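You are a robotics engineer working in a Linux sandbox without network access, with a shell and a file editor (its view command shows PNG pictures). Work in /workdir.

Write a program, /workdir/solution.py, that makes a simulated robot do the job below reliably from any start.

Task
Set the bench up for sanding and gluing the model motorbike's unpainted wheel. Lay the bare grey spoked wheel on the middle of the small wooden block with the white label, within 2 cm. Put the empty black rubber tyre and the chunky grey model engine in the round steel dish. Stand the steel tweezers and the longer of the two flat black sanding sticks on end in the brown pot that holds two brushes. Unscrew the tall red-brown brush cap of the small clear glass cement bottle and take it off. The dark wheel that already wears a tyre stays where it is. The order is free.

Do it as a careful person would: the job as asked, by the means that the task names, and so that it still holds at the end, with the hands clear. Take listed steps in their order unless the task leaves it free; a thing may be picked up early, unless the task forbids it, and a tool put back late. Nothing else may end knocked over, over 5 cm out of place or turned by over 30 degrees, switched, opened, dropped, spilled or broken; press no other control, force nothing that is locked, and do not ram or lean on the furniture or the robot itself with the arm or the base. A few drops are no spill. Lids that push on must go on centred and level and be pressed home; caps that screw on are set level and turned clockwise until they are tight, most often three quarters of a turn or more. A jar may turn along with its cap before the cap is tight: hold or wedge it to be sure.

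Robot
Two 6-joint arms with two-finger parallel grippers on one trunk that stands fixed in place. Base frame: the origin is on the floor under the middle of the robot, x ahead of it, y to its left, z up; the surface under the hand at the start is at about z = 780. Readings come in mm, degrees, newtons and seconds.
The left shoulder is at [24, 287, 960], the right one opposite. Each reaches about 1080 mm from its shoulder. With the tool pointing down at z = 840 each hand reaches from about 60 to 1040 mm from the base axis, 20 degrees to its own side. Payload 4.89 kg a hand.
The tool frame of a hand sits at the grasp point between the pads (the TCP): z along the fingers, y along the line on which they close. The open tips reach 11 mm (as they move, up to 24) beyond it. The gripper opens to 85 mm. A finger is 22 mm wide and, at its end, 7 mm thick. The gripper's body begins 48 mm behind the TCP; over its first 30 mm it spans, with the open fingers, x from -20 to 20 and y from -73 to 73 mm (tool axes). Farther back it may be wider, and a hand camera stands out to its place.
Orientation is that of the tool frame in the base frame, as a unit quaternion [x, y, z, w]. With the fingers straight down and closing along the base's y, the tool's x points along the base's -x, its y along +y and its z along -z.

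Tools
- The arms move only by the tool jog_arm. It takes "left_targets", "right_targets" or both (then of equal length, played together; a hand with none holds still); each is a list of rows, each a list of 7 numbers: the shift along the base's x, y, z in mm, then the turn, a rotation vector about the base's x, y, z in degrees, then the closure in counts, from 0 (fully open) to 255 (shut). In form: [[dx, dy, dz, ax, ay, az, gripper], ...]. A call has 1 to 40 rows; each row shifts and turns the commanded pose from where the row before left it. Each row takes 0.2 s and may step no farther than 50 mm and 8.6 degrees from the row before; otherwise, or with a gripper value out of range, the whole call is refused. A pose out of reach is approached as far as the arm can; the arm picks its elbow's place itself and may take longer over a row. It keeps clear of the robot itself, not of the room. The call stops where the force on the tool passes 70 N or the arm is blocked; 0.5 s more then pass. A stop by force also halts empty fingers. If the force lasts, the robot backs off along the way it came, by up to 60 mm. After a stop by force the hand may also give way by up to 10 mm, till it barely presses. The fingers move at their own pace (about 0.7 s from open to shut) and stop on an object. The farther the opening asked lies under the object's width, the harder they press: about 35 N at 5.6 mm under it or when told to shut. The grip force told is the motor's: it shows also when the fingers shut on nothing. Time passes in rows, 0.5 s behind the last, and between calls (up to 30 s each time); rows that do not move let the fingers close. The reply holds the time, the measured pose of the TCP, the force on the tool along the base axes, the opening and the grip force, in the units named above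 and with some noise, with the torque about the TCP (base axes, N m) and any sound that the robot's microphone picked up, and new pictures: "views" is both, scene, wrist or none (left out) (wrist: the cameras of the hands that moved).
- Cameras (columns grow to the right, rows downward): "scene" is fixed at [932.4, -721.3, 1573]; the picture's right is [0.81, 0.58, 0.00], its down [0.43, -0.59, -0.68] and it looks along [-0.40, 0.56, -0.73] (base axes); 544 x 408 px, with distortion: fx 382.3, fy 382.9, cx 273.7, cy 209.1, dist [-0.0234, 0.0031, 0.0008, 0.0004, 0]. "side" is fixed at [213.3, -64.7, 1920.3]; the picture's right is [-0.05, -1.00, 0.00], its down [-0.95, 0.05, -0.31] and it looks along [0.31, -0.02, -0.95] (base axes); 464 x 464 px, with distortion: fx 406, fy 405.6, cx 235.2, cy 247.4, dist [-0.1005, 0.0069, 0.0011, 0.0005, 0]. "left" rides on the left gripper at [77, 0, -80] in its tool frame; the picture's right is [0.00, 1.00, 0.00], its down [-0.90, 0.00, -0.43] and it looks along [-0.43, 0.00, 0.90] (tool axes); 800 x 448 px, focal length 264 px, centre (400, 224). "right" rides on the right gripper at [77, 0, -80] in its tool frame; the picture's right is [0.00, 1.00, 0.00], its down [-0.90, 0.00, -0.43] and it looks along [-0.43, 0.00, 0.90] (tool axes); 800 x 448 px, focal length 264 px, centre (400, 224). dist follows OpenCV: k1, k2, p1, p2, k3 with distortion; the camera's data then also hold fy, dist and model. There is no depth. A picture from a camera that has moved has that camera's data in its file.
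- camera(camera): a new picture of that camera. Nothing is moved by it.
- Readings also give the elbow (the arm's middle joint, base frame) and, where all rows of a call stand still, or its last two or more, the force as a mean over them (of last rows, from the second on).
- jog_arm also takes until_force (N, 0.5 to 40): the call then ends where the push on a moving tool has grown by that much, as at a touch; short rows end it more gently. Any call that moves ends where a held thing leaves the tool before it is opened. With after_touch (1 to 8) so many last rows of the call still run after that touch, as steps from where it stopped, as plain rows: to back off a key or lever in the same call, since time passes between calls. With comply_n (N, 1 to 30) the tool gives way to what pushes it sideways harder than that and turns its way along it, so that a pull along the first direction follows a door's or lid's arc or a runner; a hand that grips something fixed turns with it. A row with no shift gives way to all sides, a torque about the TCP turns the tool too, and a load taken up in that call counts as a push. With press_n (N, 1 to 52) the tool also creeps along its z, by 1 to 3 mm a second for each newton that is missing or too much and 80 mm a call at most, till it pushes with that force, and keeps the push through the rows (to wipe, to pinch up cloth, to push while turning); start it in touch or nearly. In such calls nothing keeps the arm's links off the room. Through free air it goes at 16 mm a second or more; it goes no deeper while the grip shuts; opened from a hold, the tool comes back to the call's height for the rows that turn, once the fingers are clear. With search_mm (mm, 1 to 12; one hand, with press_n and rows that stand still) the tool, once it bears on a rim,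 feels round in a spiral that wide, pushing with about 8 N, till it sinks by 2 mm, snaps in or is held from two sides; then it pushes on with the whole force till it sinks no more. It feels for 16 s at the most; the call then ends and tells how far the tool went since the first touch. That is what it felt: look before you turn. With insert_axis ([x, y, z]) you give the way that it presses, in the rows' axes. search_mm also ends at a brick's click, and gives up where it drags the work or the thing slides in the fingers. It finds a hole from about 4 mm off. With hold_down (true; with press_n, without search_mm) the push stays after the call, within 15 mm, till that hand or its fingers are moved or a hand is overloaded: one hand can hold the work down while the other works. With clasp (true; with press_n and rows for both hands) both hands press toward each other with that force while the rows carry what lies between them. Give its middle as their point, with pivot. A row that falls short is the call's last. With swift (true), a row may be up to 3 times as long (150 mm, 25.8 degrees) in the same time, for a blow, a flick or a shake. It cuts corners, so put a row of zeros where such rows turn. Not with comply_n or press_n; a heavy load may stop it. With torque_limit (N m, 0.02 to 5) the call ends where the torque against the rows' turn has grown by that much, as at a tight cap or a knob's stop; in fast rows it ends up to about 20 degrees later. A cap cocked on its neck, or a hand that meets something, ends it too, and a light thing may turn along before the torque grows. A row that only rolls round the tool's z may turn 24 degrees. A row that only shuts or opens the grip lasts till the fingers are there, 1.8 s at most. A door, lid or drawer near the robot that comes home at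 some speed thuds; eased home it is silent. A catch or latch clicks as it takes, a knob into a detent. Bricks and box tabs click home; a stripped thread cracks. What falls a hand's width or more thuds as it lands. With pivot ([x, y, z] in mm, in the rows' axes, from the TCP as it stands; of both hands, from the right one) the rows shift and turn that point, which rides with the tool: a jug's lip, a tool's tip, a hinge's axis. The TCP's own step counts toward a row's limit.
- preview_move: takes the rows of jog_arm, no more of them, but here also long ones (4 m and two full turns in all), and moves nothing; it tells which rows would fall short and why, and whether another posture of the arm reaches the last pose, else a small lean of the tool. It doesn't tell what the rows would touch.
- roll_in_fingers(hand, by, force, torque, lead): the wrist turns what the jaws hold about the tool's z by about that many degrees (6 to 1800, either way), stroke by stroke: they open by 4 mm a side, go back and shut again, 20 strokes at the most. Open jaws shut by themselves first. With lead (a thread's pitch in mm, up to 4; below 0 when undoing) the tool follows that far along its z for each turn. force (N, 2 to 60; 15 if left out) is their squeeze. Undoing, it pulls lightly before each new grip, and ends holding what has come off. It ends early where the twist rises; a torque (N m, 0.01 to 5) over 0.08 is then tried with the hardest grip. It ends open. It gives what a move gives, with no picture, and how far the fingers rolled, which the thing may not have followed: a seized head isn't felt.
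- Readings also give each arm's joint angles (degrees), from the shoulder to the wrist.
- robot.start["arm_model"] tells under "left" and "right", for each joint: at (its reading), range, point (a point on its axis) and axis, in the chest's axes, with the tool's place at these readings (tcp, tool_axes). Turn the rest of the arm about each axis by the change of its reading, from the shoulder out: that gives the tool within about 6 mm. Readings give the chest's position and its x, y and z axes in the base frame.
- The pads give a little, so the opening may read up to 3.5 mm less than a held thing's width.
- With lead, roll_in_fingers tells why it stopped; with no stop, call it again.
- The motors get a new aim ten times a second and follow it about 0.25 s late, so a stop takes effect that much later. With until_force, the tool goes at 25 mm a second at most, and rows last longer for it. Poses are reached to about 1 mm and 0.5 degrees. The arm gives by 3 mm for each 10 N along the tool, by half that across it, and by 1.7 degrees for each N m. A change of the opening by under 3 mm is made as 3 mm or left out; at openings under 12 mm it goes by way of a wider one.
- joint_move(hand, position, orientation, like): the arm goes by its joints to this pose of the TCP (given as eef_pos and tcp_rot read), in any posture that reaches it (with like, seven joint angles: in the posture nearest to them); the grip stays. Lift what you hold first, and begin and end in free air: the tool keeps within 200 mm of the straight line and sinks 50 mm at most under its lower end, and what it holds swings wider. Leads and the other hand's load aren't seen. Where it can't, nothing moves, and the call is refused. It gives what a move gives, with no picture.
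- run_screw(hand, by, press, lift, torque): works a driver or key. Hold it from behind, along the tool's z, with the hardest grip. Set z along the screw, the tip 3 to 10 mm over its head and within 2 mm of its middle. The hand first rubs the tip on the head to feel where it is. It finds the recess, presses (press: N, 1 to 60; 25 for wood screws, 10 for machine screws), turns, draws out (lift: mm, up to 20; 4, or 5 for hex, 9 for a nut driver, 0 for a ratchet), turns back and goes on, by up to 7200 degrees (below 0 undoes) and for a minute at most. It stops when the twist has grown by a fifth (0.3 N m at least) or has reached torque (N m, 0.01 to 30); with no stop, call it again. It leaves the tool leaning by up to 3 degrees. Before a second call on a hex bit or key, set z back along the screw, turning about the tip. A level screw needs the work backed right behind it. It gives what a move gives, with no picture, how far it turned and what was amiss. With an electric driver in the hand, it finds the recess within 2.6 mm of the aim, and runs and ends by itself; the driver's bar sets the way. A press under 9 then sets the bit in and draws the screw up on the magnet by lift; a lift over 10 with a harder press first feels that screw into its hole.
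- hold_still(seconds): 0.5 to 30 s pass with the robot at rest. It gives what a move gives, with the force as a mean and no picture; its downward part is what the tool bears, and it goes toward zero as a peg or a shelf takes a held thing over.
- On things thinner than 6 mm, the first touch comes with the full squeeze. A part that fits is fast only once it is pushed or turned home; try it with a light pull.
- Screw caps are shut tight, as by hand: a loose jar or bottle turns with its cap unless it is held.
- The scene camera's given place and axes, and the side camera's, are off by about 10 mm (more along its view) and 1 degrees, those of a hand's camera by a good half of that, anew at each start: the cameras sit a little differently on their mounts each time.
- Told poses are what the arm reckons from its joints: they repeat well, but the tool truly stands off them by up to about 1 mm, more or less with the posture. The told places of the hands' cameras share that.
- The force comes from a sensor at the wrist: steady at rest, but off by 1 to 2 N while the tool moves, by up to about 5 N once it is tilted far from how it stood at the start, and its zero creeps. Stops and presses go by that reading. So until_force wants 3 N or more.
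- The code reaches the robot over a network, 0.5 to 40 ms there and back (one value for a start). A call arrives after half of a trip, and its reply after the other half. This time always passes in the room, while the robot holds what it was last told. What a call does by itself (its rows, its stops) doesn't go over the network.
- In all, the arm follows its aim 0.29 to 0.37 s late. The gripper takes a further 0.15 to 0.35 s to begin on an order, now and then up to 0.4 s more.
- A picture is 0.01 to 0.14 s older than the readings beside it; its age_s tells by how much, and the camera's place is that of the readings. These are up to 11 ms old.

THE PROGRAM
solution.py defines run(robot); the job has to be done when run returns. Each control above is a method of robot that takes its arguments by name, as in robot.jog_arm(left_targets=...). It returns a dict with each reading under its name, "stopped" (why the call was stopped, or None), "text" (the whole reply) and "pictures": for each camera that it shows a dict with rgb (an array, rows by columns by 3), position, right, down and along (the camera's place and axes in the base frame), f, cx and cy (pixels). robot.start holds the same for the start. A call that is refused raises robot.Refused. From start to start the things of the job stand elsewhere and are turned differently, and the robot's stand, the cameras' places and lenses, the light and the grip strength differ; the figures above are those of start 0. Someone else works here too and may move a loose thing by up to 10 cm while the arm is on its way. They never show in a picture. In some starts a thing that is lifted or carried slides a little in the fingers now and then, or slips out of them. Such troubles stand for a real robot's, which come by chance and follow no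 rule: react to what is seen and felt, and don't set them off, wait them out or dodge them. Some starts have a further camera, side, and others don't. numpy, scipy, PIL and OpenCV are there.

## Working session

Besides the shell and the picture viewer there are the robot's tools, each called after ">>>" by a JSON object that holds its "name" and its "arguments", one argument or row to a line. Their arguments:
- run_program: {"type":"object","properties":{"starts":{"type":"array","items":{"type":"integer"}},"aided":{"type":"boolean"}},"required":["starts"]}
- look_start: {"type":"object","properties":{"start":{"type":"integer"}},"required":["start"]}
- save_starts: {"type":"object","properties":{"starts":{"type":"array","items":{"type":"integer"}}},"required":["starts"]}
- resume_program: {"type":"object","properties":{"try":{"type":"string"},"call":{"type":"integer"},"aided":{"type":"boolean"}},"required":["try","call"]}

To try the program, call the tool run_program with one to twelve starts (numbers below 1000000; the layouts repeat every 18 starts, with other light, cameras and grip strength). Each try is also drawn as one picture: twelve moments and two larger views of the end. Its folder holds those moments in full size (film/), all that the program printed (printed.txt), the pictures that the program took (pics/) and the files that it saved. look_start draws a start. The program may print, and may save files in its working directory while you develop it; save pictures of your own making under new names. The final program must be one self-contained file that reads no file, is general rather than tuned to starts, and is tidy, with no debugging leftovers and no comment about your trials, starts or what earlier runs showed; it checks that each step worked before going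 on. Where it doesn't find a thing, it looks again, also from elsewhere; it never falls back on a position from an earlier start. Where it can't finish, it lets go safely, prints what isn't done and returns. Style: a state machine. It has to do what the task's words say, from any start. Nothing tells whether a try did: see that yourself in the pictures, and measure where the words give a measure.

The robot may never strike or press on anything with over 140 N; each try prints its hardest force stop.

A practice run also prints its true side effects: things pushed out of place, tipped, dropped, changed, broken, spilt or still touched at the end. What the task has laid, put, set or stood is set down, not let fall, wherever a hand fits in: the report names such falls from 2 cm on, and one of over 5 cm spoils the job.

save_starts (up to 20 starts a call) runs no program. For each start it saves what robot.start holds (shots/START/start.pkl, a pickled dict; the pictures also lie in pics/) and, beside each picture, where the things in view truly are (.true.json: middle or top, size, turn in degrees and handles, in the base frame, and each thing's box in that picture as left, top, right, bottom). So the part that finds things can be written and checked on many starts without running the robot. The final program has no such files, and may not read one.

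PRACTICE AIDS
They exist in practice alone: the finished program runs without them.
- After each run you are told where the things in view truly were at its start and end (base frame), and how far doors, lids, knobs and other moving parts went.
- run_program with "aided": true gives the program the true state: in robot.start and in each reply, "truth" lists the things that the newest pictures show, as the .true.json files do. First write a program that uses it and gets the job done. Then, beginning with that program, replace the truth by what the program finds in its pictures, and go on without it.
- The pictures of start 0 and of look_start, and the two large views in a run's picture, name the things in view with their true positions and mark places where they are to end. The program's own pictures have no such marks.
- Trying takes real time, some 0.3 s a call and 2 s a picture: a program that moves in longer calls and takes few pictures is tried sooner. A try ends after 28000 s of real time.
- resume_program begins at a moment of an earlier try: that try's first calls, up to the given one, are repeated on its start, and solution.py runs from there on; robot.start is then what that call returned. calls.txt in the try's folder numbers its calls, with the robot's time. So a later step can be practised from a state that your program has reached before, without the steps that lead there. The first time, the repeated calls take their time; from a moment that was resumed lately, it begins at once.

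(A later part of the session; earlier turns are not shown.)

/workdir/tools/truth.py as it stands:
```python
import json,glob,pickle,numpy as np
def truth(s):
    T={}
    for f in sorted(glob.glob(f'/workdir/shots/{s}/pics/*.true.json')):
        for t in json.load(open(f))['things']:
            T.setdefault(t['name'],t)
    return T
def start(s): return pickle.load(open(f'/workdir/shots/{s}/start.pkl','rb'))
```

```bash
cd /workdir && cat src/30_rig.py src/40_bench.py
```

```text
# ---------------------------------------------------------------------------- moving

# Room that the arms keep out of, as boxes (low corner, high corner).
FIXTURES = np.array([
    [[900, -2000, 1190], [2000, 2000, 2000]],       # the shelf
    [[1120, -2000, 0], [2000, 2000, 2000]],         # the wall
    [[-200, -50, 0], [50, 50, 2000]],               # the robot's mast
    [[-200, -600, 0], [175, 600, 800]],             # the robot's mounting plate
], float)
LAMP_CORNER = np.array([690.0, 420.0, 1175.0])      # until it is seen, the lamp may hang anywhere beyond this
LAMP_RADIUS = 85.0
CLEAR = 6.0             # the margin that is kept on the way
BENCH_GRID = Grid(120.0, -700.0, 201, 281, 5.0)


class Setback(Exception):
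    """A step did not work; the state machine decides what follows."""


class Lost(Setback):
    """A thing is nowhere near where it was expected."""

    def __init__(self, shape):
        super().__init__(f"the {shape.name} is not to be seen")
        self.shape = shape


class Relief:
    """How high things stand on the bench, for keeping hands and loads clear of them."""

    def __init__(self, height):
        self.height, self.cache = height, {}

    def gap(self, centres, radii):
        """Height of each ball above the lowest place where it could rest."""
        gaps = np.empty(centres.shape[:-1])
        sizes = np.ceil(radii / 5) * 5
        for size in np.unique(sizes):
            if size not in self.cache:
                span = np.arange(-size, size + 1, BENCH_GRID.cell)
                depth = size ** 2 - span[:, None] ** 2 - span ** 2
                self.cache[size] = ndimage.grey_dilation(self.height, footprint=depth >= 0, structure=np.sqrt(np.abs(depth)))
            part = centres[..., sizes == size, :]
            gaps[..., sizes == size] = part[..., 2] - BENCH_GRID.sample(self.cache[size], part) + size - radii[sizes == size]
        return gaps


class Rig:
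    """The robot: checked routes, moves, readings and pictures."""

    def __init__(self, robot):
        self.robot, self.reply = robot, robot.start
        self.left, self.right = Arm("left", robot.start), Arm("right", robot.start)
        self.mounts = {}
        self.lamp = LAMP_CORNER
        self.relief = Relief(np.full((BENCH_GRID.rows, BENCH_GRID.cols), BENCH + 135))

    def other(self, arm):
        return self.left if arm is self.right else self.right

    def reading(self, arm, name):
        return np.array(self.reply[f"{arm.name}_{name}"], float)

    def gaps(self, arm, poses, opening=None, other_pose=None, other_opening=None):
        """Three margins for each pose: of the arm to its joint limits, the room, itself and the other arm;
        of the hand to the things on the bench; and of the fingers and their load to these."""
        slack, centres, radii = arm.posture(poses, opening)
        outside = np.maximum(FIXTURES[:, 0] - centres[:, :, None], centres[:, :, None] - FIXTURES[:, 1])
        room = np.minimum(np.linalg.norm(np.maximum(outside, 0), axis=-1).min(-1),
                          np.linalg.norm(np.maximum(self.lamp - centres, 0), axis=-1) - LAMP_RADIUS) - radii
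        own = np.linalg.norm(centres[:, :-16, None] - centres[:, None, -13:], axis=-1) - radii[:-16, None] - radii[-13:]
        own[:, :13] -= 16       # the robot keeps its gripper this much farther from its forearm
        other = self.other(arm)
        _, balls, sizes = other.posture(other.pose if other_pose is None else other_pose, other_opening)
        apart = np.linalg.norm(centres[:, :, None] - balls[0], axis=-1) - radii[:, None] - sizes
        apart[:, :4, :4] = np.inf
        floor = self.relief.gap(centres, radii)
        tips = np.r_[:4, len(hand_balls(0)) + np.arange(len(arm.load))]
        return np.array([np.min([slack, room.min(1) + 5, own.min((1, 2)), apart.min((1, 2))], 0),
                         np.delete(floor, tips, 1).min(1), floor[:, tips].min(1)])

    def route(self, arm, goal):
        """The lowest clear way (up, across, down) to a pose, as a list of corner poses."""
        at_start, at_goal = self.gaps(arm, [arm.pose, goal])[0]
        detours = [None] + [(x, y * arm.inward) for x, y in ((560, -150), (480, 50), (620, -350))]
        for detour, level in itertools.product(detours if at_goal > 0 else [], (0, 10, 20, 35, 50, 75, 110, 150, 200, 260)):
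            level += min(arm.pose[2], goal[2])
            corners = [raised(end, max(level - end[2], 0)) for end in (arm.pose, goal)] + [np.array(goal, float)]
            if detour:
                middle = (corners[0] + corners[1]) / 2
                corners.insert(1, np.array([*detour, middle[2], middle[3], 0.0]))
            legs = [between(a, b, 15, 6) for a, b in zip([arm.pose] + corners, corners)]
            gaps = self.gaps(arm, np.vstack(legs))
            across = gaps[1:, len(legs[0]) - 1:-len(legs[-1])]
            if gaps[0].min() >= min(CLEAR, at_start - 1, at_goal - 1) and across.min() >= CLEAR:
                return corners
        raise Setback(f"there is no clear way for the {arm.name} hand")

    def above(self, arm, pose, least=0.0):
        """The lowest pose over the given one at which the hand and its load are clear of the bench."""
        poses = np.array([raised(pose, by) for by in np.arange(least, 200, 5)])
        return poses[np.argmax(self.gaps(arm, poses)[1:].min(0) >= CLEAR)]

    def follow(self, arm, poses, opening=None, **options):
        """Plays one row for each pose. Returns why the move stopped, or None."""
        arm.opening = arm.opening if opening is None else float(np.clip(opening, 0, FULL_OPEN))
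        closure = int(round(255 * (1 - arm.opening / FULL_OPEN)))
        for first in range(0, len(poses), 40):
            rows, pose, axes = [], arm.pose, arm.axes
            for following in poses[first:first + 40]:
                turn = Rotation.from_matrix(tool_axes(following) @ axes.T).as_rotvec(degrees=True)
                rows.append([*np.round([*(following[:3] - pose[:3]), *turn], 4).tolist(), closure])
                pose, axes = np.array(following, float), tool_axes(following)
            self.reply = self.robot.jog_arm(**{arm.name + "_targets": rows}, **options)
            arm.pose, arm.axes = pose, axes
            short = np.linalg.norm(self.reading(arm, "eef_pos") - pose[:3]) > 12
            if self.reply["stopped"] or short:
                arm.adopt(self.reply)
                return self.reply["stopped"] or "the arm fell short"
        return None

    def move(self, arm, corners, step=45.0, opening=None):
        """Moves through corner poses and insists on arriving."""
        corners = [arm.pose] + list(corners)
        poses = []
        for a, b in zip(corners, corners[1:]):
            if np.abs(b - a).max() > 0.01:
                leg = between(a, b, step)
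                poses += [*leg, b] if len(leg) > 1 else [b]
        why = self.follow(arm, poses + [corners[-1]], opening)
        if why:
            raise Setback(f"the {arm.name} hand was stopped: {why}")

    def travel(self, arm, goal, opening=None):
        self.move(arm, self.route(arm, goal), 30.0 if len(arm.load) else 45.0, opening)

    def park(self, arm):
        """Takes a hand out to its own side, clear of the work."""
        if np.abs(arm.pose - arm.rest).max() > 5:
            self.travel(arm, arm.rest)

    def feel(self, arm, goal, force=4.0):
        """Creeps towards a pose until something resists. Returns the distance left, or None if nothing did."""
        why = self.follow(arm, [*between(arm.pose, goal, 4.0), goal], until_force=force)
        if why and "as was asked" not in why:
            raise Setback(f"the {arm.name} hand was stopped: {why}")
        return float(np.linalg.norm(arm.pose[:3] - goal[:3])) if why else None

    def grip(self, arm, opening):
        """Drives the fingers and returns the opening that they come to."""
        self.follow(arm, [arm.pose], opening)
        return float(self.reading(arm, "opening"))

    def squeeze(self, arm, width):
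        """Shuts the fingers bit by bit till they press lightly, and returns the opening that they come to."""
        for opening in np.arange(width + 4, max(width - 12, -3), -3.2):
            held = self.grip(arm, opening)
            if self.reading(arm, "grip_force") > 10:
                break
        return held

    def look(self, arm):
        picture = self.robot.camera(camera=arm.name)["pictures"][arm.name]
        pose, opening = arm.measured(self.reply), float(self.reading(arm, "opening"))
        hulls = [pose[:3] + hull @ tool_axes(pose).T for hull in finger_hulls(opening)]
        balls = []
        for each in (arm, self.other(arm)):
            _, centres, radii = each.posture(each.pose)
            balls.append(np.column_stack([centres[0], radii * 1.15]))
        return View(picture, arm.name, hulls, np.vstack([balls[0][len(hand_balls(0)):], balls[1]]), self.mounts.get(arm.name))


# ---------------------------------------------------------------------------- knowing the bench

# Poses of the left hand from which the bench is surveyed; the right hand mirrors them.
SURVEY = np.array([(470, 350, 1020, 20, -20), (340, 170, 1020, -20, -15), (480, 60, 1020, -40, 0), (560, 180, 1000, 50, 0),
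                   (640, 120, 1000, -60, -20), (730, 110, 990, 35, -5), (770, 20, 980, -15, 10)], float)
LAMP_SURVEY = np.array([(600, 250, 1070, 35, 60), (480, 380, 1080, 25, 60), (560, 400, 1070, 10, 60)], float)
SURVEY_GRID = Grid(200.0, -600.0, 450, 600, 2.0)
UNSEEN = BENCH + 60     # how high things are taken to stand where no picture tells


def find_lamp(views):
    """The middle of the lamp's lit opening: the brightest patch that all views agree on, or None."""
    places = np.moveaxis(np.mgrid[560:1100:8, 300:950:8, 1080:1300:8], 0, -1).astype(float)
    glow = []
    for view in views:
        light = view.rgb.mean(2)
        stand_out = (cv2.GaussianBlur(light, (0, 0), 10) - cv2.GaussianBlur(light, (0, 0), 35)) * view.free
        glow.append(pick(stand_out, view.project(places).reshape(len(places), -1, 2)).reshape(places.shape[:-1]))
    glow = np.min(glow, 0)
    return places[glow > 0.85 * glow.max()].mean(0) if glow.max() > 25 else None


class Bench:
    """Where the things are, and the looking that finds it out."""

    def __init__(self, rig):
        self.rig = rig
        self.heights = np.full((BENCH_GRID.rows, BENCH_GRID.cols), UNSEEN)
        self.leads = {shape: [] for shape in SHAPES}    # places where a thing may be
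        self.spots = {}                                 # where each thing was last seen
        self.potted = []                                # the tools in the pot, as (side from its turn, length)

    def cells(self, shape, spot, extra):
        """For each cylinder of a thing's body: the cells under it, and its top."""
        return [(np.linalg.norm(BENCH_GRID.points() - spot.point(x, y, 0)[:2], axis=-1) < radius + extra, spot.at[2] + top)
                for x, y, radius, top in shape.body]

    def shape_relief(self, without=None):
        """Gives the rig the measured heights with the known things on them, less one that is to be taken."""
        height = self.heights.copy()
        if without:
            for cells, _ in self.cells(without, self.spots[without], 7):
                height[cells] = np.minimum(height[cells], self.spots[without].at[2])
        for shape, spot in self.spots.items():
            for cells, top in self.cells(shape, spot, 1) if shape is not without else []:
                height[cells] = np.maximum(height[cells], top)
        for side, length in self.potted:
            top = self.spots[POT].point(*36 * heading(side)[:2], length + 8)
            cells = np.linalg.norm(BENCH_GRID.points() - top[:2], axis=-1) < 0.28 * length
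            height[cells] = np.maximum(height[cells], top[2])
        self.rig.relief = Relief(height)

    def remove(self, shape):
        """Forgets a thing's place once it has been lifted from there."""
        self.shape_relief(shape)
        for cells, _ in self.cells(shape, self.spots.pop(shape), 7):
            self.heights[cells] = self.rig.relief.height[cells]
        self.leads[shape] = [lead for lead in self.leads[shape] if not lead.close]

    def measure(self, scan):
        measured = scan.heights()
        top = ndimage.maximum_filter(np.nan_to_num(measured), 2)
        seen = np.pad(ndimage.binary_erosion(~np.isnan(measured), iterations=3)[1:-1, 1:-1], 1)
        known = scan.grid.sample(seen.astype(float), BENCH_GRID.points()) > 0.99
        self.heights[known] = scan.grid.sample(top, BENCH_GRID.points())[known]

    def survey(self, shapes, aside=0.0):
        """Looks over the whole bench with both hands, and notes where the given things may be."""
        rig, views = self.rig, []
        for arm in (rig.left, rig.right):
            rig.park(rig.other(arm))
            own = []
            for pose in (SURVEY + [0, aside, 0, aside, 0]) * [1, -arm.inward, 1, -arm.inward, 1]:
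                if rig.gaps(arm, pose).min() > 0:
                    rig.travel(arm, pose, FULL_OPEN)
                    own.append(rig.look(arm))
            mount = adjust(own, np.zeros(6), (1, 6))
            if mount is not None:
                rig.mounts.setdefault(arm.name, mount)
                for view in own:
                    view.mask_robot(13)
            views += own
            if arm is rig.left and rig.lamp is LAMP_CORNER:
                self.spot_lamp()
        scan = Scan(views, SURVEY_GRID)
        self.measure(scan)
        for shape in shapes:
            self.leads[shape] = scan.find(shape, MAT - 1, 4, 4)
            if self.leads[shape]:
                self.spots[shape] = self.leads[shape][0]
        self.shape_relief()

    def spot_lamp(self):
        rig, views = self.rig, []
        for pose in LAMP_SURVEY:
            rig.travel(rig.left, pose)
            views.append(rig.look(rig.left))
        lamp = find_lamp(views)
        rig.lamp = LAMP_CORNER if lamp is None else lamp

    def viewpoints(self, arm, point):
        """Four poses around a point from which a hand sees it well, or None."""
        outward = bearing(point[:2] - arm.base[:2])
        options = itertools.product((190, 230, 280), (0, -15, 15, -30), range(-150, 151, 30))
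        for height, tilt, turn in sorted(options, key=lambda o: o[0] / 2 + abs(o[1]) + abs(o[2]) / 5):
            yaw, back = outward + turn, height * np.tan(np.radians(tilt + 13))
            eyes = [point + [0, 0, height] - heading(yaw) * (back + a) + heading(yaw + 90) * b for a, b in ((50, 0), (0, 70), (-50, 0), (0, -70))]
            poses = np.array([pose_with(eye, CAMERA_IN_TOOL, yaw, tilt) for eye in eyes])
            if self.rig.gaps(arm, poses, other_pose=self.rig.other(arm).rest).min() > CLEAR + 2:
                return poses
        return None

    def inspect(self, arm, point):
        """Looks closely at a point from four sides, with the given hand if it can. Returns the scan, or None."""
        rig = self.rig
        for arm in [arm] if len(arm.load) else [arm, rig.other(arm)]:
            poses = self.viewpoints(arm, point)
            if poses is not None:
                rig.park(rig.other(arm))
                views = []
                for pose in poses:
                    rig.travel(arm, pose)
                    views.append(rig.look(arm))
                scan = Scan(views, Grid.around(point, 161.5, 1.5))
                self.measure(scan)
                return scan
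        return None

    def suspect(self, shape, place):
        """Notes that a thing was near a place, but may have been moved or have rolled away from it."""
        around = [Spot(np.array([*place[:2], MAT]) + 130 * heading(angle), 0.0, shape.least) for angle in range(0, 360, 90)]
        others = [lead for lead in self.leads[shape] if not lead.close and lead.distance(place) > 140]
        self.leads[shape] = [Spot(np.array([*place[:2], MAT]), 0.0, 1.0), *around, *others]

    def locate(self, arm, shape):
        """Follows up the leads of a thing until one that has been seen closely beats all others."""
        leads = self.leads[shape]
        for _ in range(9):
            leads.sort(key=lambda lead: -lead.score - (0 if lead.close else 0.06))
            if not leads or leads[0].score < shape.least - (0 if leads[0].close else 0.15):
                leads[:] = [lead for lead in leads if not lead.close and lead.score >= shape.least - 0.15]
                if not leads:
                    break
            lead = leads[0]
            if lead.close:
                self.spots[shape] = lead
                self.shape_relief()
                return lead
            leads.pop(0)
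            scan = self.inspect(arm, lead.point(0, 0, shape.height * 0.8))
            if scan:
                self.note(scan, shape, lead.at)
        raise Lost(shape)

    def note(self, scan, shape, centre):
        """Takes what a close look shows of a thing in place of the leads near it."""
        found = scan.find(shape, MAT - 1, 4, 3)
        for spot in found:
            spot.close = spot.distance(centre) < 60
        kept = [lead for lead in self.leads[shape] if lead.distance(centre) > 90 or lead.close]
        self.leads[shape][:] = kept + [spot for spot in found if spot.score > shape.least - 0.1]

    def still_there(self, arm, shape, hover):
        """Takes a hand to where it sees a thing from near a hover pose, and tells whether the thing has stayed put."""
        rig, spot = self.rig, self.spots[shape]
        point, yaw, tilt = spot.point(0, 0, shape.height), hover[3], np.clip(hover[4], -35, 20)
        eye = point + 115 * ([0, 0, 1] - heading(yaw) * np.tan(np.radians(min(tilt + 22, 25))))
        sights = [rig.above(arm, pose) for pose in (pose_with(eye, CAMERA_IN_TOOL, yaw, tilt), raised(hover, 30), hover)]
        rig.travel(arm, sights[np.argmax(rig.gaps(arm, sights)[0] > 2)])
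        view = rig.look(arm)
        seen = fit([view], shape, Spot(spot.at, spot.turn), (spot.at[2], spot.at[2]), (0.5, 0.4))
        plain, visible = (values[0, :shape.wanted] for values in showing([view], shape, seen.pose))
        share = visible / (visible + 0.1)
        return seen.distance(spot.at) < 5 and plain.sum() / (share.sum() + 0.5) > shape.least - 0.05
```

```bash
cd /workdir && cat src/50_cargo.py src/55_cap.py
```

```text
# ---------------------------------------------------------------------------- ways to take and to set down

DISH_FLOOR, POT_FLOOR = 14.0, 9.0       # heights over their feet


def pad_point(width, tilt, depth):
    """The middle of that part of a pad which lies within a depth of its lowest point: in the tool frame, and its height."""
    x, z = np.meshgrid(np.linspace(-11, 11, 45), tip_reach(width) - np.linspace(0, 37, 75))
    height = -x * np.sin(np.radians(tilt)) - z * np.cos(np.radians(tilt))
    height -= height.min()
    low = height <= depth
    return np.array([x[low].mean(), 0.0, z[low].mean()]), height[low].mean()


@dataclass
class Grasp:
    """A way to hold a thing: the hand's pose, and how the thing then lies in the tool frame."""
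    arm: Arm
    pose: np.ndarray
    spot: Spot

    def in_tool(self, x, y, z):
        return tool_axes(self.pose).T @ (self.spot.point(x, y, z) - self.pose[:3])


class Cargo:
    """A thing that has to go into or onto another."""
    shape = goal = None
    width = leeway = 0.0    # the opening that holds it, and by how much that may differ
    gape = release = 0.0    # the opening on the way to it, and by how much the fingers open to let go
    tips = depth = 0.0      # how far the fingertips stay above the ground, and how far the pads reach up the thing
    tilts = (0, 15, -15, 28)
    early = 9.0             # how far above its seat it may come to rest

    def holds(self, spot):
        """Places between the pads (x, y in the thing's frame), each with a yaw of the hand."""
        raise NotImplementedError

    def seats(self, grasp, goal, taken):
        """Hand poses that set the thing down, each with its side of the goal (a bearing) and a merit."""
        raise NotImplementedError

    def grasps(self, arm, spot):
        for tilt in self.tilts:
            contact, height = pad_point(self.width, tilt, self.depth)
            for (x, y), yaw in self.holds(spot):
                point = spot.point(x, y, self.tips + height)
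                for unwrapped in arm.yaws(yaw, point):
                    yield Grasp(arm, pose_with(point, contact, unwrapped, tilt), spot)

    def balls(self, grasp):
        """The held thing as balls in the tool frame that reach no lower than its foot."""
        radii = np.minimum(self.shape.body[:, 2], 24)
        return np.array([[*grasp.in_tool(x, y, min(radius, top * 0.9)), radius] for (x, y, _, top), radius in zip(self.shape.body, radii)])


class Wheel(Cargo):
    shape, goal = WHEEL, BLOCK
    width, leeway, gape, release, tips, depth = 56, 3.5, 69, 9, 2, 11

    def holds(self, spot):
        return [((0, 0), yaw) for yaw in range(0, 360, 15)]

    def seats(self, grasp, goal, taken):
        return [(pose_with(goal.point(0, 0, 16), grasp.in_tool(0, 0, 0), yaw, grasp.pose[4]), yaw, 0) for yaw in range(0, 360, 20)]


class Engine(Cargo):
    """Held across its crankcase, and laid to one side of the dish's floor."""
    shape, goal = ENGINE, DISH
    width, leeway, gape, release, tips, depth = 28, 4.5, 46, 9, 8, 13

    def holds(self, spot):
        return [((0, 0), spot.turn + turn) for turn in (0, 180)]

    def seats(self, grasp, goal, taken):
        return [(pose_with(goal.point(0, 0, DISH_FLOOR) + 14 * heading(side), grasp.in_tool(-6, 0, 0), side + turn, grasp.pose[4]), side, 0)
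                for side in range(0, 360, 20) for turn in (-90, 90)]


class Tyre(Cargo):
    """Held by its wall, and leant on the engine from the other side of the dish."""
    shape, goal = TYRE, DISH
    width, leeway, gape, release, tips, depth = 8.5, 4.5, 26, 9, 1, 11
    early = 30.0

    def holds(self, spot):
        return [(25.3 * heading(side - spot.turn)[:2], side + turn) for side in range(0, 360, 20) for turn in (-90, 90)]

    def seats(self, grasp, goal, taken):
        wall = bearing(-tool_axes(grasp.pose) @ grasp.in_tool(0, 0, 6))
        turn = 90 * np.sign(wrap(grasp.pose[3] - wall))
        sides = [(taken[0] + 180 + off, -abs(off) / 5) for off in (0, -20, 20, -40, 40)] if taken else [(side, 0) for side in range(0, 360, 20)]
        return [(pose_with(goal.point(0, 0, DISH_FLOOR) + heading(side), grasp.in_tool(0, 0, 0), side + turn, grasp.pose[4]), side, merit)
                for side, merit in sides]


class LongTool(Cargo):
    """Held near one end by a slanting hand, turned upright, and stood beside the brushes, leaning a little outwards."""
    goal = POT
    length = inset = 0.0
    ends = {}               # the ends by which it may be held (the sign of x)
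    tips, release = 0.7, 10
    tilts = (-30, -20, -40, 30)
    early = 18.0

    def holds(self, spot):
        return [((end * (self.length / 2 - self.inset), 0), spot.turn + turn) for end in self.ends for turn in (0, 180)]

    def seats(self, grasp, goal, taken):
        foot = max((grasp.in_tool(end * self.length / 2, 0, 2) for end in (-1, 1)), key=np.linalg.norm)
        along = np.sign(tool_axes(grasp.pose) @ foot @ heading(grasp.pose[3]))
        if along * grasp.pose[4] < 0:
            return []
        seats = []
        for side, off, turn in itertools.product(goal.turn + np.array([-90, 90]), (0, -25, 25), (0, 180)):
            tilt = grasp.pose[4] - along * 90 + (10 if turn else -10)
            crowded = any(abs(wrap(side - other)) < 60 for other in taken)
            seats.append((pose_with(goal.point(0, 0, POT_FLOOR) + 18 * heading(side + off), foot, side + off + turn, tilt),
                          side + off, -abs(off) / 8 - 12 * crowded))
        return seats


class Tweezers(LongTool):
    shape, ends = TWEEZERS, (-1,)
    length, inset, width, leeway, gape, depth = 105, 14, 3.5, 2.4, 17, 6


class Stick(LongTool):
    shape, ends = STICK, (-1, 1)
    length, inset, width, leeway, gape, depth = 135, 20, 21.5, 3, 33, 3.5


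def ease(rig, arm, poses, opening, weights, other_pose=None):
    """How comfortable each pose is; minus infinity where the arm can't take it."""
    free, hand, tips = rig.gaps(arm, poses, opening, rig.other(arm).rest if other_pose is None else other_pose)
    turned = np.abs(np.asarray(poses)[:, 3] - [bearing(pose[:2] - arm.base[:2]) for pose in poses])
    merit = np.minimum(free, 25) / 3 + weights[0] * np.minimum(hand, 5) + weights[1] * np.minimum(tips, 0) - turned / 40
    return np.where(free > 3, merit, -np.inf)


def choose_seat(rig, cargo, grasp, goal, taken, refused=()):
    """The best way to set a held thing down, as (merit, hand pose, side), or None."""
    arm = grasp.arm
    seats = [(np.r_[pose[:3], yaw, pose[4]], side, merit) for pose, side, merit in cargo.seats(grasp, goal, taken)
             for yaw in arm.yaws(pose[3], pose)]
    if not seats:
        return None
    poses = np.array([pose for pose, _, _ in seats])
    merits = np.minimum(ease(rig, arm, poses, cargo.width, (1, 0)), ease(rig, arm, raised(poses, cargo.goal.height + 25), cargo.width, (0, 0)) + 3)
    merits += [merit - 10 * sum(abs(wrap(side - other)) < 15 for other in refused) for _, side, merit in seats]
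    merits -= np.abs(poses[:, 3] - grasp.pose[3]) / 60
    best = np.argmax(merits)
    return (merits[best], *seats[best][:2]) if np.isfinite(merits[best]) else None


def choose_grasp(rig, cargo, spot, goal, taken, failed):
    """The best grasp from which the thing can be set down as well."""
    best, best_merit = None, -np.inf
    for arm in (rig.left, rig.right):
        grasps = list(cargo.grasps(arm, spot))
        poses = np.array([grasp.pose for grasp in grasps])
        merits = np.minimum(ease(rig, arm, poses, cargo.gape, (1, 1.5)), ease(rig, arm, raised(poses, 50), cargo.gape, (0, 0)) + 5)
        merits -= np.abs(poses[:, 4] - cargo.tilts[0]) / 3
        for pose in failed:
            merits -= 15 * ((np.abs(wrap(poses[:, 3] - pose[3], 180)) < 25) & (np.linalg.norm(poses[:, :2] - pose[:2], axis=1) < 15))
        for k in np.argsort(-merits):
            if merits[k] + 10 < best_merit or not np.isfinite(merits[k]):
                break
            seat = choose_seat(rig, cargo, grasps[k], goal, taken)
            if seat and merits[k] + seat[0] > best_merit:
                best, best_merit = grasps[k], merits[k] + seat[0]
    if best is None:
        raise Setback(f"no hand can take the {cargo.shape.name} to the {cargo.goal.name}")
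    return best


# ---------------------------------------------------------------------------- the bottle and its cap

BOTTLE_WIDTH, CAP_WIDTH = 41.0, 27.5
STROKE = 60.0           # how far the cap is turned with one grip
PITCH = 2.7             # how far it rises in a full turn


def holding_pose(bottle, yaw):
    """The hand that holds the bottle comes in nearly level, and takes it low down."""
    return pose_with(bottle.point(0, 0, 16.5), [0, 0, tip_reach(BOTTLE_WIDTH) - 7], yaw, -60)


def turning_pose(bottle, yaw, up=0.0):
    """The hand that turns the cap leans the other way, and swings about the bottle's axis."""
    return pose_with(bottle.point(0, 0, 51 + up), [0, 0, tip_reach(CAP_WIDTH) - 4], yaw, 35)


def choose_hands(rig, bottle, failed):
    """The best way for two hands to meet at the bottle, as (holder, its yaw, turner, its yaw in mid stroke)."""
    best, best_merit = None, -np.inf
    for holder, direction in itertools.product((rig.left, rig.right), range(0, 360, 10)):
        turner = rig.other(holder)
        for yaw in holder.yaws(direction, bottle.at):
            hold = holding_pose(bottle, yaw)
            merit = ease(rig, holder, [hold, drawn_back(hold, 35), drawn_back(hold, 70)], 62, (1, 1.5)).min()
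            merit -= 15 * sum(abs(wrap(yaw - other)) < 15 for other in failed)
            for middle in turner.yaws(direction, bottle.at) if merit > best_merit else []:
                poses = [turning_pose(bottle, middle + swing, up) for swing in (-STROKE / 2, 0, STROKE / 2) for up in (0, 55)]
                alone = ease(rig, turner, poses, 38, (1, 0)).min()
                together = rig.gaps(turner, poses, 38, hold, BOTTLE_WIDTH)[0].min()
                total = min(merit, alone + 2, 1.5 * together + 12)
                if together > -6 and total > best_merit:
                    best, best_merit = (holder, yaw, turner, middle), total
    if best is None:
        raise Setback("the hands can't meet at the bottle")
    return best


def choose_cap_rest(rig, arm, bottle, heights):
    """A pose that lays the cap on its side on a bare, level patch near the bottle."""
    span = np.hypot(*np.mgrid[-7:8, -7:8]) * BENCH_GRID.cell
    highest = ndimage.maximum_filter(heights, footprint=span <= 35)
    places = BENCH_GRID.points()
    away = np.linalg.norm(places - bottle.at[:2], axis=-1)
    cost = np.where(away > 80, away + 25 * np.maximum(highest - MAT - 3, 0), np.inf)[::3, ::3]
    options = [pose_with([*place, MAT + 13.5] + 15 * heading(yaw), [0, 0, tip_reach(CAP_WIDTH) - 4], yaw, -55)
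               for place in places[::3, ::3].reshape(-1, 2)[np.argsort(cost, None)[:40]] for direction in range(0, 360, 20)
               for yaw in arm.yaws(direction, place)]
    merits = np.minimum(ease(rig, arm, options, 38, (1, 1)), ease(rig, arm, raised(options, 60), 38, (0, 0)) + 5)
    merits -= BENCH_GRID.sample(np.minimum(np.kron(cost, np.ones((3, 3))), 1e4), np.array(options)) / 20
    merits -= np.abs(np.array(options)[:, 3] - arm.pose[3]) / 60
    if not np.isfinite(merits.max()):
        raise Setback("there is no place for the cap")
    return options[np.argmax(merits)]
```

```bash
cd /workdir && cat src/60_job.py; cat dev/t_plan2.py dev/t_dbg.py; cat tools/data.py
```

```text
# ---------------------------------------------------------------------------- the job

ATTEMPTS = 7            # setbacks after which a part of the job is given up
NO_LOAD = np.zeros((0, 4))


class Job:
    """The state machine. Each state is a method that does one step, checks it and returns the next state."""

    def __init__(self, robot):
        self.rig = Rig(robot)
        self.bench = Bench(self.rig)
        self.waiting = [Wheel(), Engine(), Tyre(), Tweezers(), Stick()]
        self.cap_to_do = True
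        self.undone = []
        self.sides = {BLOCK: [], DISH: [], POT: []}     # which sides of each goal are taken
        self.begin(None)

    def begin(self, cargo):
        self.cargo, self.grasp, self.hands = cargo, None, None
        self.setbacks, self.failed, self.refused = 0, [], []

    def run(self):
        state = self.survey
        while state:
            try:
                state = state()
            except (Setback, self.rig.robot.Refused) as setback:
                print(f"{state.__name__}: {setback}")
                self.setbacks += 1
                self.lost = getattr(setback, "shape", None)
                state = self.recover if self.setbacks < ATTEMPTS + 4 else None
        print("Not done: " + "; ".join(self.undone) if self.undone else "The job is done.")

    def survey(self):
        self.bench.survey(SHAPES)
        return self.next_part

    def next_part(self):
        self.begin(self.waiting.pop(0) if self.waiting else None)
        if self.cargo:
            return self.find_thing
        return self.find_bottle if self.cap_to_do else self.finish

    def finish(self):
        for arm in (self.rig.left, self.rig.right):
            self.rig.park(arm)

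    # -- moving a thing

    def plan(self):
        cargo, spots = self.cargo, self.bench.spots
        for shape in (cargo.shape, cargo.goal):
            if shape not in spots:
                raise Lost(shape)
        self.bench.shape_relief(cargo.shape)
        try:
            return choose_grasp(self.rig, cargo, spots[cargo.shape], spots[cargo.goal], self.sides[cargo.goal], self.failed)
        finally:
            self.bench.shape_relief()

    def nearer_hand(self, shape):
        place = self.bench.leads[shape][0].at if self.bench.leads[shape] else np.zeros(3)
        return self.rig.left if place[1] > 0 else self.rig.right

    def find_thing(self):
        for shape in (self.cargo.goal, self.cargo.shape):
            self.bench.locate(self.nearer_hand(shape), shape)
        return self.approach

    def approach(self):
        rig, shape = self.rig, self.cargo.shape
        self.grasp = self.plan()
        arm = self.grasp.arm
        rig.park(rig.other(arm))
        rig.grip(arm, self.cargo.gape)
        hover = rig.above(arm, self.grasp.pose, 20)
        if not self.bench.still_there(arm, shape, hover):
            self.bench.suspect(shape, self.grasp.spot.at)
            raise Setback(f"the {shape.name} is no longer where it was")
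        rig.travel(arm, hover)
        return self.take

    def take(self):
        rig, cargo, grasp, arm = self.rig, self.cargo, self.grasp, self.grasp.arm
        self.failed.append(grasp.pose)
        self.bench.suspect(cargo.shape, grasp.spot.at)
        swing = (tip_reach(cargo.width) - tip_reach(cargo.gape)) * np.cos(np.radians(grasp.pose[4]))
        ground = raised(grasp.pose, -cargo.tips - swing)
        rig.move(arm, [raised(ground, cargo.shape.height + 9)])
        left = rig.feel(arm, raised(ground, -10))
        if left is None or left > 17:
            raise Setback(f"the fingers did not come down beside the {cargo.shape.name}")
        rise = arm.pose[2] - ground[2] + 1
        grasp.pose, grasp.spot = raised(grasp.pose, rise), Spot(grasp.spot.at + [0, 0, rise], grasp.spot.turn)
        rig.move(arm, [grasp.pose], 4)
        if abs(rig.squeeze(arm, cargo.width) - cargo.width) > cargo.leeway:
            raise Setback(f"the fingers did not shut on the {cargo.shape.name}")
        self.failed.pop()
        self.bench.remove(cargo.shape)
        self.bench.shape_relief()
        arm.load = cargo.balls(grasp)
        rig.move(arm, [raised(grasp.pose, 15)], 8)
        return self.carry

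    def holding(self, arm, width, leeway):
        return len(arm.load) > 0 and abs(self.rig.reading(arm, "opening") - width) <= leeway and self.rig.reading(arm, "grip_force") > 4

    def check_hold(self):
        if not self.holding(self.grasp.arm, self.cargo.width, self.cargo.leeway):
            raise Setback(f"the {self.cargo.shape.name} has left the fingers")

    def carry(self):
        rig, cargo, arm = self.rig, self.cargo, self.grasp.arm
        self.check_hold()
        goal = self.bench.locate(arm, cargo.goal)
        seat = choose_seat(rig, cargo, self.grasp, goal, self.sides[cargo.goal], self.refused)
        if seat is None:
            raise Setback(f"the {cargo.goal.name} is out of reach")
        _, self.seat, self.side = seat
        hover = rig.above(arm, self.seat, 20)
        if not self.bench.still_there(arm, cargo.goal, hover):
            self.bench.suspect(cargo.goal, goal.at)
            raise Setback(f"the {cargo.goal.name} is no longer where it was")
        rig.travel(arm, hover)
        return self.set_down

    def set_down(self):
        rig, cargo, arm = self.rig, self.cargo, self.grasp.arm
        self.check_hold()
        self.refused.append(self.side)
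        self.bench.suspect(cargo.goal, self.bench.spots[cargo.goal].at)
        rig.move(arm, [raised(self.seat, min(arm.pose[2] - self.seat[2], cargo.goal.height + 15))], 20)
        left = rig.feel(arm, raised(self.seat, -14), 3.5)
        self.check_hold()
        if left is None or left > 14 + cargo.early:
            raise Setback(f"the {cargo.shape.name} did not come to rest in its place")
        self.let_go(arm, cargo.release)
        self.sides[cargo.goal].append(self.side)
        if cargo.goal is POT:
            self.bench.potted.append((self.side - self.bench.spots[POT].turn, cargo.length))
        self.bench.shape_relief()
        return self.check_place

    def let_go(self, arm, release):
        self.rig.grip(arm, self.rig.reading(arm, "opening") + release)
        arm.load = NO_LOAD
        self.rig.move(arm, [drawn_back(arm.pose, 45)], 10)

    def check_place(self):
        self.bench.locate(self.grasp.arm, self.cargo.goal)
        return self.next_part

    # -- the cap

    def find_bottle(self):
        self.bench.locate(self.nearer_hand(BOTTLE), BOTTLE)
        return self.hold_bottle

    def hold_bottle(self):
        rig, bottle = self.rig, self.bench.spots[BOTTLE]
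        self.bench.shape_relief(BOTTLE)
        self.hands = holder, yaw, turner, _ = choose_hands(rig, bottle, self.failed)
        self.bench.shape_relief()
        rig.park(turner)
        rig.grip(holder, 62)
        hold = holding_pose(bottle, yaw)
        before = drawn_back(hold, 55)
        present = self.bench.still_there(holder, BOTTLE, rig.above(holder, before))
        self.bench.suspect(BOTTLE, bottle.at)
        if not present:
            raise Setback("the bottle is no longer where it was")
        rig.travel(holder, before)
        self.failed.append(yaw)
        if rig.feel(holder, hold, 5) is not None:
            raise Setback("the fingers met something on their way to the bottle")
        if abs(rig.grip(holder, BOTTLE_WIDTH - 12) - BOTTLE_WIDTH) > 3:
            raise Setback("the fingers did not shut on the bottle")
        return self.reach_cap

    def reach_cap(self):
        rig, bottle, (_, _, turner, middle) = self.rig, self.bench.spots[BOTTLE], self.hands
        rig.grip(turner, CAP_WIDTH + 14)
        first = turning_pose(bottle, middle - STROKE / 2)
        rig.travel(turner, rig.above(turner, first, 45))
        if rig.feel(turner, first, 5) is not None:
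            raise Setback("the fingers met something on their way to the cap")
        self.turned = 0.0
        return self.turn_cap

    def turn_cap(self):
        rig, bottle, (_, _, turner, middle) = self.rig, self.bench.spots[BOTTLE], self.hands
        swings = np.linspace(-STROKE / 2, STROKE / 2, 10)
        if abs(rig.grip(turner, CAP_WIDTH - 12) - CAP_WIDTH) > 3.5:
            raise Setback("the fingers did not shut on the cap")
        rig.move(turner, [turning_pose(bottle, middle + swing, (swing - swings[0]) / 360 * PITCH) for swing in swings[1:]])
        self.turned += STROKE
        if self.turned > 400 and self.cap_is_free():
            return self.lift_cap
        if self.turned > 900:
            raise Setback("the cap does not come loose")
        rig.grip(turner, CAP_WIDTH + 9)
        rig.move(turner, [turning_pose(bottle, middle + swing) for swing in swings[-2::-1]])
        return self.turn_cap

    def pull_on_bottle(self):
        self.rig.reply = self.rig.robot.hold_still(seconds=0.5)
        return self.rig.reading(self.hands[0], "wrist_force")

    def cap_is_free(self):
        """Lifts the cap a little: if it is still on its thread, the hand on the bottle feels it."""
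        turner = self.hands[2]
        down, before = turner.pose, self.pull_on_bottle()
        self.rig.move(turner, [raised(down, 6)], 2)
        if self.pull_on_bottle()[2] - before[2] < 2:
            return True
        self.rig.move(turner, [down], 2)
        return False

    def lift_cap(self):
        rig, (holder, _, turner, _) = self.rig, self.hands
        if rig.feel(turner, raised(turner.pose, 48), 6) is not None:
            raise Setback("the brush caught in the bottle's neck")
        grip = np.array([0, 0, tip_reach(CAP_WIDTH) - 4])
        down = tool_axes(turner.pose).T @ [0, 0, -1.0]
        turner.load = np.array([[*grip, 14], [*(grip + 15 * down), 14], [*(grip + 38 * down), 5]])
        self.cap_to_do = False
        return self.release_bottle

    def release_bottle(self):
        rig, holder = self.rig, self.hands[0]
        rig.grip(holder, 60)
        rig.move(holder, [drawn_back(holder.pose, 55)], 12)
        rig.park(holder)
        return self.lay_cap

    def lay_cap(self):
        rig, turner = self.rig, self.hands[2]
        rest = choose_cap_rest(rig, turner, self.bench.spots[BOTTLE], rig.relief.height)
        rig.travel(turner, raised(rest, 18))
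        if rig.feel(turner, raised(rest, -10), 3.5) is None:
            raise Setback("the cap did not come to rest")
        rig.grip(turner, CAP_WIDTH + 10)
        turner.load = NO_LOAD
        rig.move(turner, [raised(turner.pose, 40)], 10)
        return self.finish

    # -- setbacks

    def recover(self):
        rig, cargo = self.rig, self.cargo
        if self.setbacks > ATTEMPTS:
            self.undone.append(cargo.shape.name if cargo else "cap")
            return None
        if cargo is None:
            return None
        arm = self.grasp.arm if self.grasp else None
        if arm and self.holding(arm, cargo.width, cargo.leeway):
            rig.move(arm, [rig.above(arm, arm.pose)], 15)
            return self.carry
        if arm:
            if len(arm.load):
                self.bench.suspect(cargo.shape, arm.pose)
                arm.load = NO_LOAD
            rig.grip(arm, cargo.gape)
            rig.move(arm, [rig.above(arm, arm.pose)], 15)
        if self.lost:
            self.bench.survey([self.lost], 10.0 * self.setbacks)
        return self.find_thing


def run(robot):
    Job(robot).run()
import sys; sys.path.insert(0,'tools')
from data import *
class Fake:
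    def __init__(s,k): s.start=start(k)
rng=np.random.default_rng(int(sys.argv[1])); jit=float(sys.argv[2])
for k in range(18):
    T=truth(k); 
    if 'dish' in T: T['steel parts dish']=dict(centre=T['dish']['top'],yaw=0)
    rig=Rig(Fake(k)); B=Bench(rig); B.heights[:]=MAT; rig.left.pose=rig.left.rest; rig.right.pose=rig.right.rest
    bot=np.array(T['glass cement bottle']['centre'][:2]); rig.lamp=np.array([*(bot+[-89,606]),1173.])
    for xy,r,z in ((bot+[-254,-197],35,830),(bot+[-199,-81],45,820)): B.heights[np.linalg.norm(BENCH_GRID.points()-xy,axis=-1)<r]=z
    for sh in SHAPES:
        if NAMES[sh.name] not in T: print('missing',sh.name); continue
        c,yaw=true_at(T,sh); B.spots[sh]=Spot(np.array([*c,780 if sh in (BLOCK,DISH,POT) else 783.])+jit*heading(rng.uniform(0,360)),yaw)
    out=[]; sides={BLOCK:[],DISH:[],POT:[]}; t0=time.time()
    for c in (Wheel(),Engine(),Tyre(),Tweezers(),Stick()):
        try:
            B.shape_relief(c.shape); g=choose_grasp(rig,c,B.spots[c.shape],B.spots[c.goal],sides[c.goal],[]); gp=rig.gaps(g.arm,g.pose,c.gape)[:,0]
            B.remove(c.shape); B.shape_relief(); g.arm.load=c.balls(g); g.arm.opening=c.width
            m,p,side=choose_seat(rig,c,g,B.spots[c.goal],sides[c.goal]); sp=rig.gaps(g.arm,p)[:,0]
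            g.arm.pose=raised(g.pose,15); r=rig.route(g.arm,rig.above(g.arm,p,20)); g.arm.pose=g.arm.rest; g.arm.load=NO_LOAD
            sides[c.goal].append(side); B.potted+=[(side-B.spots[POT].turn,c.length)] if c.goal is POT else []
            out.append(f"{g.arm.name[0]} t{g.pose[4]:.0f} {min(gp[0],sp[0]):.0f}/{min(gp[1],sp[1]):.0f}{'D' if len(r)>3 else ''}")
        except (Setback,KeyError) as e: out.append('FAIL '+str(e)[:12]+f' {g.pose.round()} {p.round()}'); rig.left.load=rig.right.load=NO_LOAD; rig.left.pose=rig.left.rest; rig.right.pose=rig.right.rest
    try:
        B.shape_relief(BOTTLE); h,y,t,mid=choose_hands(rig,B.spots[BOTTLE],[]); B.shape_relief()
        h.pose=holding_pose(B.spots[BOTTLE],y); h.opening=41; t.opening=41; tg=rig.gaps(t,[turning_pose(B.spots[BOTTLE],mid+d) for d in (-30,0,30)])[0].min()
        out.append(f"hold {h.name[0]} {y:.0f} {tg:.0f}"); rig.route(t,rig.above(t,turning_pose(B.spots[BOTTLE],mid-30),45))
        t.pose=turning_pose(B.spots[BOTTLE],mid+30,55); h.pose=drawn_back(h.pose,55); rig.route(h,h.rest); h.pose=h.rest
        p=choose_cap_rest(rig,t,B.spots[BOTTLE],rig.relief.height); rig.route(t,raised(p,18)); out.append(f'{(p[:2]-bot).round()}')
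    except Setback as e: out.append('FAIL '+str(e)[:30])
    print(k,' | '.join(out),round(time.time()-t0))
import sys; sys.path.insert(0,'tools')
from data import *
class Fake:
    def __init__(s,k): s.start=start(k)
def setup(k):
    T=truth(k); T['steel parts dish']=dict(centre=T['dish']['top'],yaw=0)
    rig=Rig(Fake(k)); B=Bench(rig); B.heights[:]=MAT; rig.left.pose=rig.left.rest; rig.right.pose=rig.right.rest
    bot=np.array(T['glass cement bottle']['centre'][:2]); rig.lamp=np.array([*(bot+[-89,606]),1173.])
    for xy,r,z in ((bot+[-254,-197],35,830),(bot+[-199,-81],45,820)): B.heights[np.linalg.norm(BENCH_GRID.points()-xy,axis=-1)<r]=z
    for sh in SHAPES:
        c,yaw=true_at(T,sh); B.spots[sh]=Spot(np.array([*c,780 if sh in (BLOCK,DISH,POT) else 783.]),yaw)
    return rig,B,T
if __name__=='__main__':
  for k in (0,2,13):
    rig,B,T=setup(k); b=B.spots[BOTTLE]; B.shape_relief(BOTTLE); print(k,b.at)
    for h in (rig.left,rig.right):
        t=rig.other(h); o=[]
        for d in range(0,360,20):
            for y in h.yaws(d,b.at):
                hold=holding_pose(b,y); g=rig.gaps(h,[hold,drawn_back(hold,70)],62)[0].min()
                if g<0: continue
                for m in t.yaws(d,b.at):
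                    ps=[turning_pose(b,m+s,u) for s in (-30,0,30) for u in (0,55)]
                    o.append(f"{y:.0f}/{m:.0f}:{g:.0f},{rig.gaps(t,ps,38)[0].min():.0f},{rig.gaps(t,ps,38,hold,41)[0].min():.0f}")
        print(' ',h.name,' '.join(o))
import sys,pickle,glob,os,time; sys.path.insert(0,'/workdir/tools')
from truth import *
def source(*parts):
    return ''.join(open(f).read() for f in sorted(glob.glob('/workdir/src/*.py')) if not parts or os.path.basename(f)[:2] in parts)
exec(source())
def load(run):
    d=pickle.load(open(f'/workdir/runs/{run}/views.pkl','rb')); out={}
    for k,vs in d['views'].items():
        out[k]=[]
        for s in vs:
            v=View.__new__(View); v.__dict__.update(s); v.rgb=v.rgb.astype(np.float32); out[k].append(v)
    return out,d['mounts']
def show(name,im,gamma=0.75):
    im=np.clip(im,0,255).astype(np.float32)
    cv2.imwrite(f'/workdir/view/{name}.png',(255*(im[...,::-1]/255.)**gamma).astype(np.uint8) if im.ndim==3 else im.astype(np.uint8))
def loadc(run,keys=None):
    f=f'/workdir/runs/{run}/cal.pkl'; V,M=load(run)
    if not os.path.exists(f):
        for h in M:
            sv=[v for v in V['survey'] if v.hand==h]
            for v in sv: v.remount(np.zeros(6))
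            M[h]=adjust(sv,np.zeros(6),(1,6))
        pickle.dump((M,[(v.eye,v.axes) for v in V['survey']]),open(f,'wb'))
    M,P=pickle.load(open(f,'rb'))
    for k,vs in V.items():
        for v in vs: v.remount(M[v.hand])
    for v,(e,a) in zip(V['survey'],P): v.eye,v.axes=e,a
    V={k:vs for k,vs in V.items() if keys is None or k in keys}
    for k,vs in V.items():
        for v in vs: v.mask_robot(13); v.tone=tones(v.rgb); v.ink=ink(v.rgb); v.grain=grain(v.tone); v.edges=edge_field(v.tone)
    return V,M

RUNS=['004_start1','004_start3','004_start13']+[f'011_start{s}' for s in (0,2,4,5,7,16)]
def truthof(run):
    T=truth(int(run.split('start')[1])%18); T['steel parts dish']=dict(centre=T['dish']['top']); return T
_C={}
def get(run):
    if run not in _C: _C[run]=(loadc(run)[0],truthof(run))
    return _C[run]
def rect(v,c,yaw,z,half,cell,img=None):
    a=np.arange(-half[0],half[0]+1e-6,cell); b=np.arange(-half[1],half[1]+1e-6,cell)
    P=np.array([*c[:2],z])+a[None,:,None]*heading(yaw)-b[:,None,None]*heading(yaw+90)
    u=v.project(P).astype(np.float32)
    return cv2.remap(v.rgb if img is None else img,u[...,0],u[...,1],cv2.INTER_CUBIC), cv2.remap(v.free,u[...,0],u[...,1],cv2.INTER_LINEAR)

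NAMES={'wheel':'grey spoked wheel','tyre':'black rubber tyre','engine':'grey model engine','tweezers':'steel tweezers','sanding stick':'broad sanding stick','cement bottle':'glass cement bottle','wooden block':'wooden display base','steel dish':'steel parts dish','brush pot':'brush pot'}
SHAPES=[WHEEL,TYRE,ENGINE,TWEEZERS,STICK,BOTTLE,BLOCK,DISH,POT]
def true_at(T,shape):
    t=T[NAMES[shape.name]]; c=np.array(t['centre'][:2])
    if shape is ENGINE: c=c+7.2*heading(t['yaw'])[:2]+1.3*heading(t['yaw']+90)[:2]
    if shape is TWEEZERS: c=c-2*heading(t['yaw']+90)[:2]
    return c,t.get('yaw',0)

def cm(h,lo=776,hi=830): return cv2.applyColorMap(np.clip((np.nan_to_num(h)-lo)/(hi-lo)*255,0,255).astype(np.uint8),cv2.COLORMAP_TURBO)[...,::-1].astype(np.float32)*~np.isnan(h)[...,None]
```

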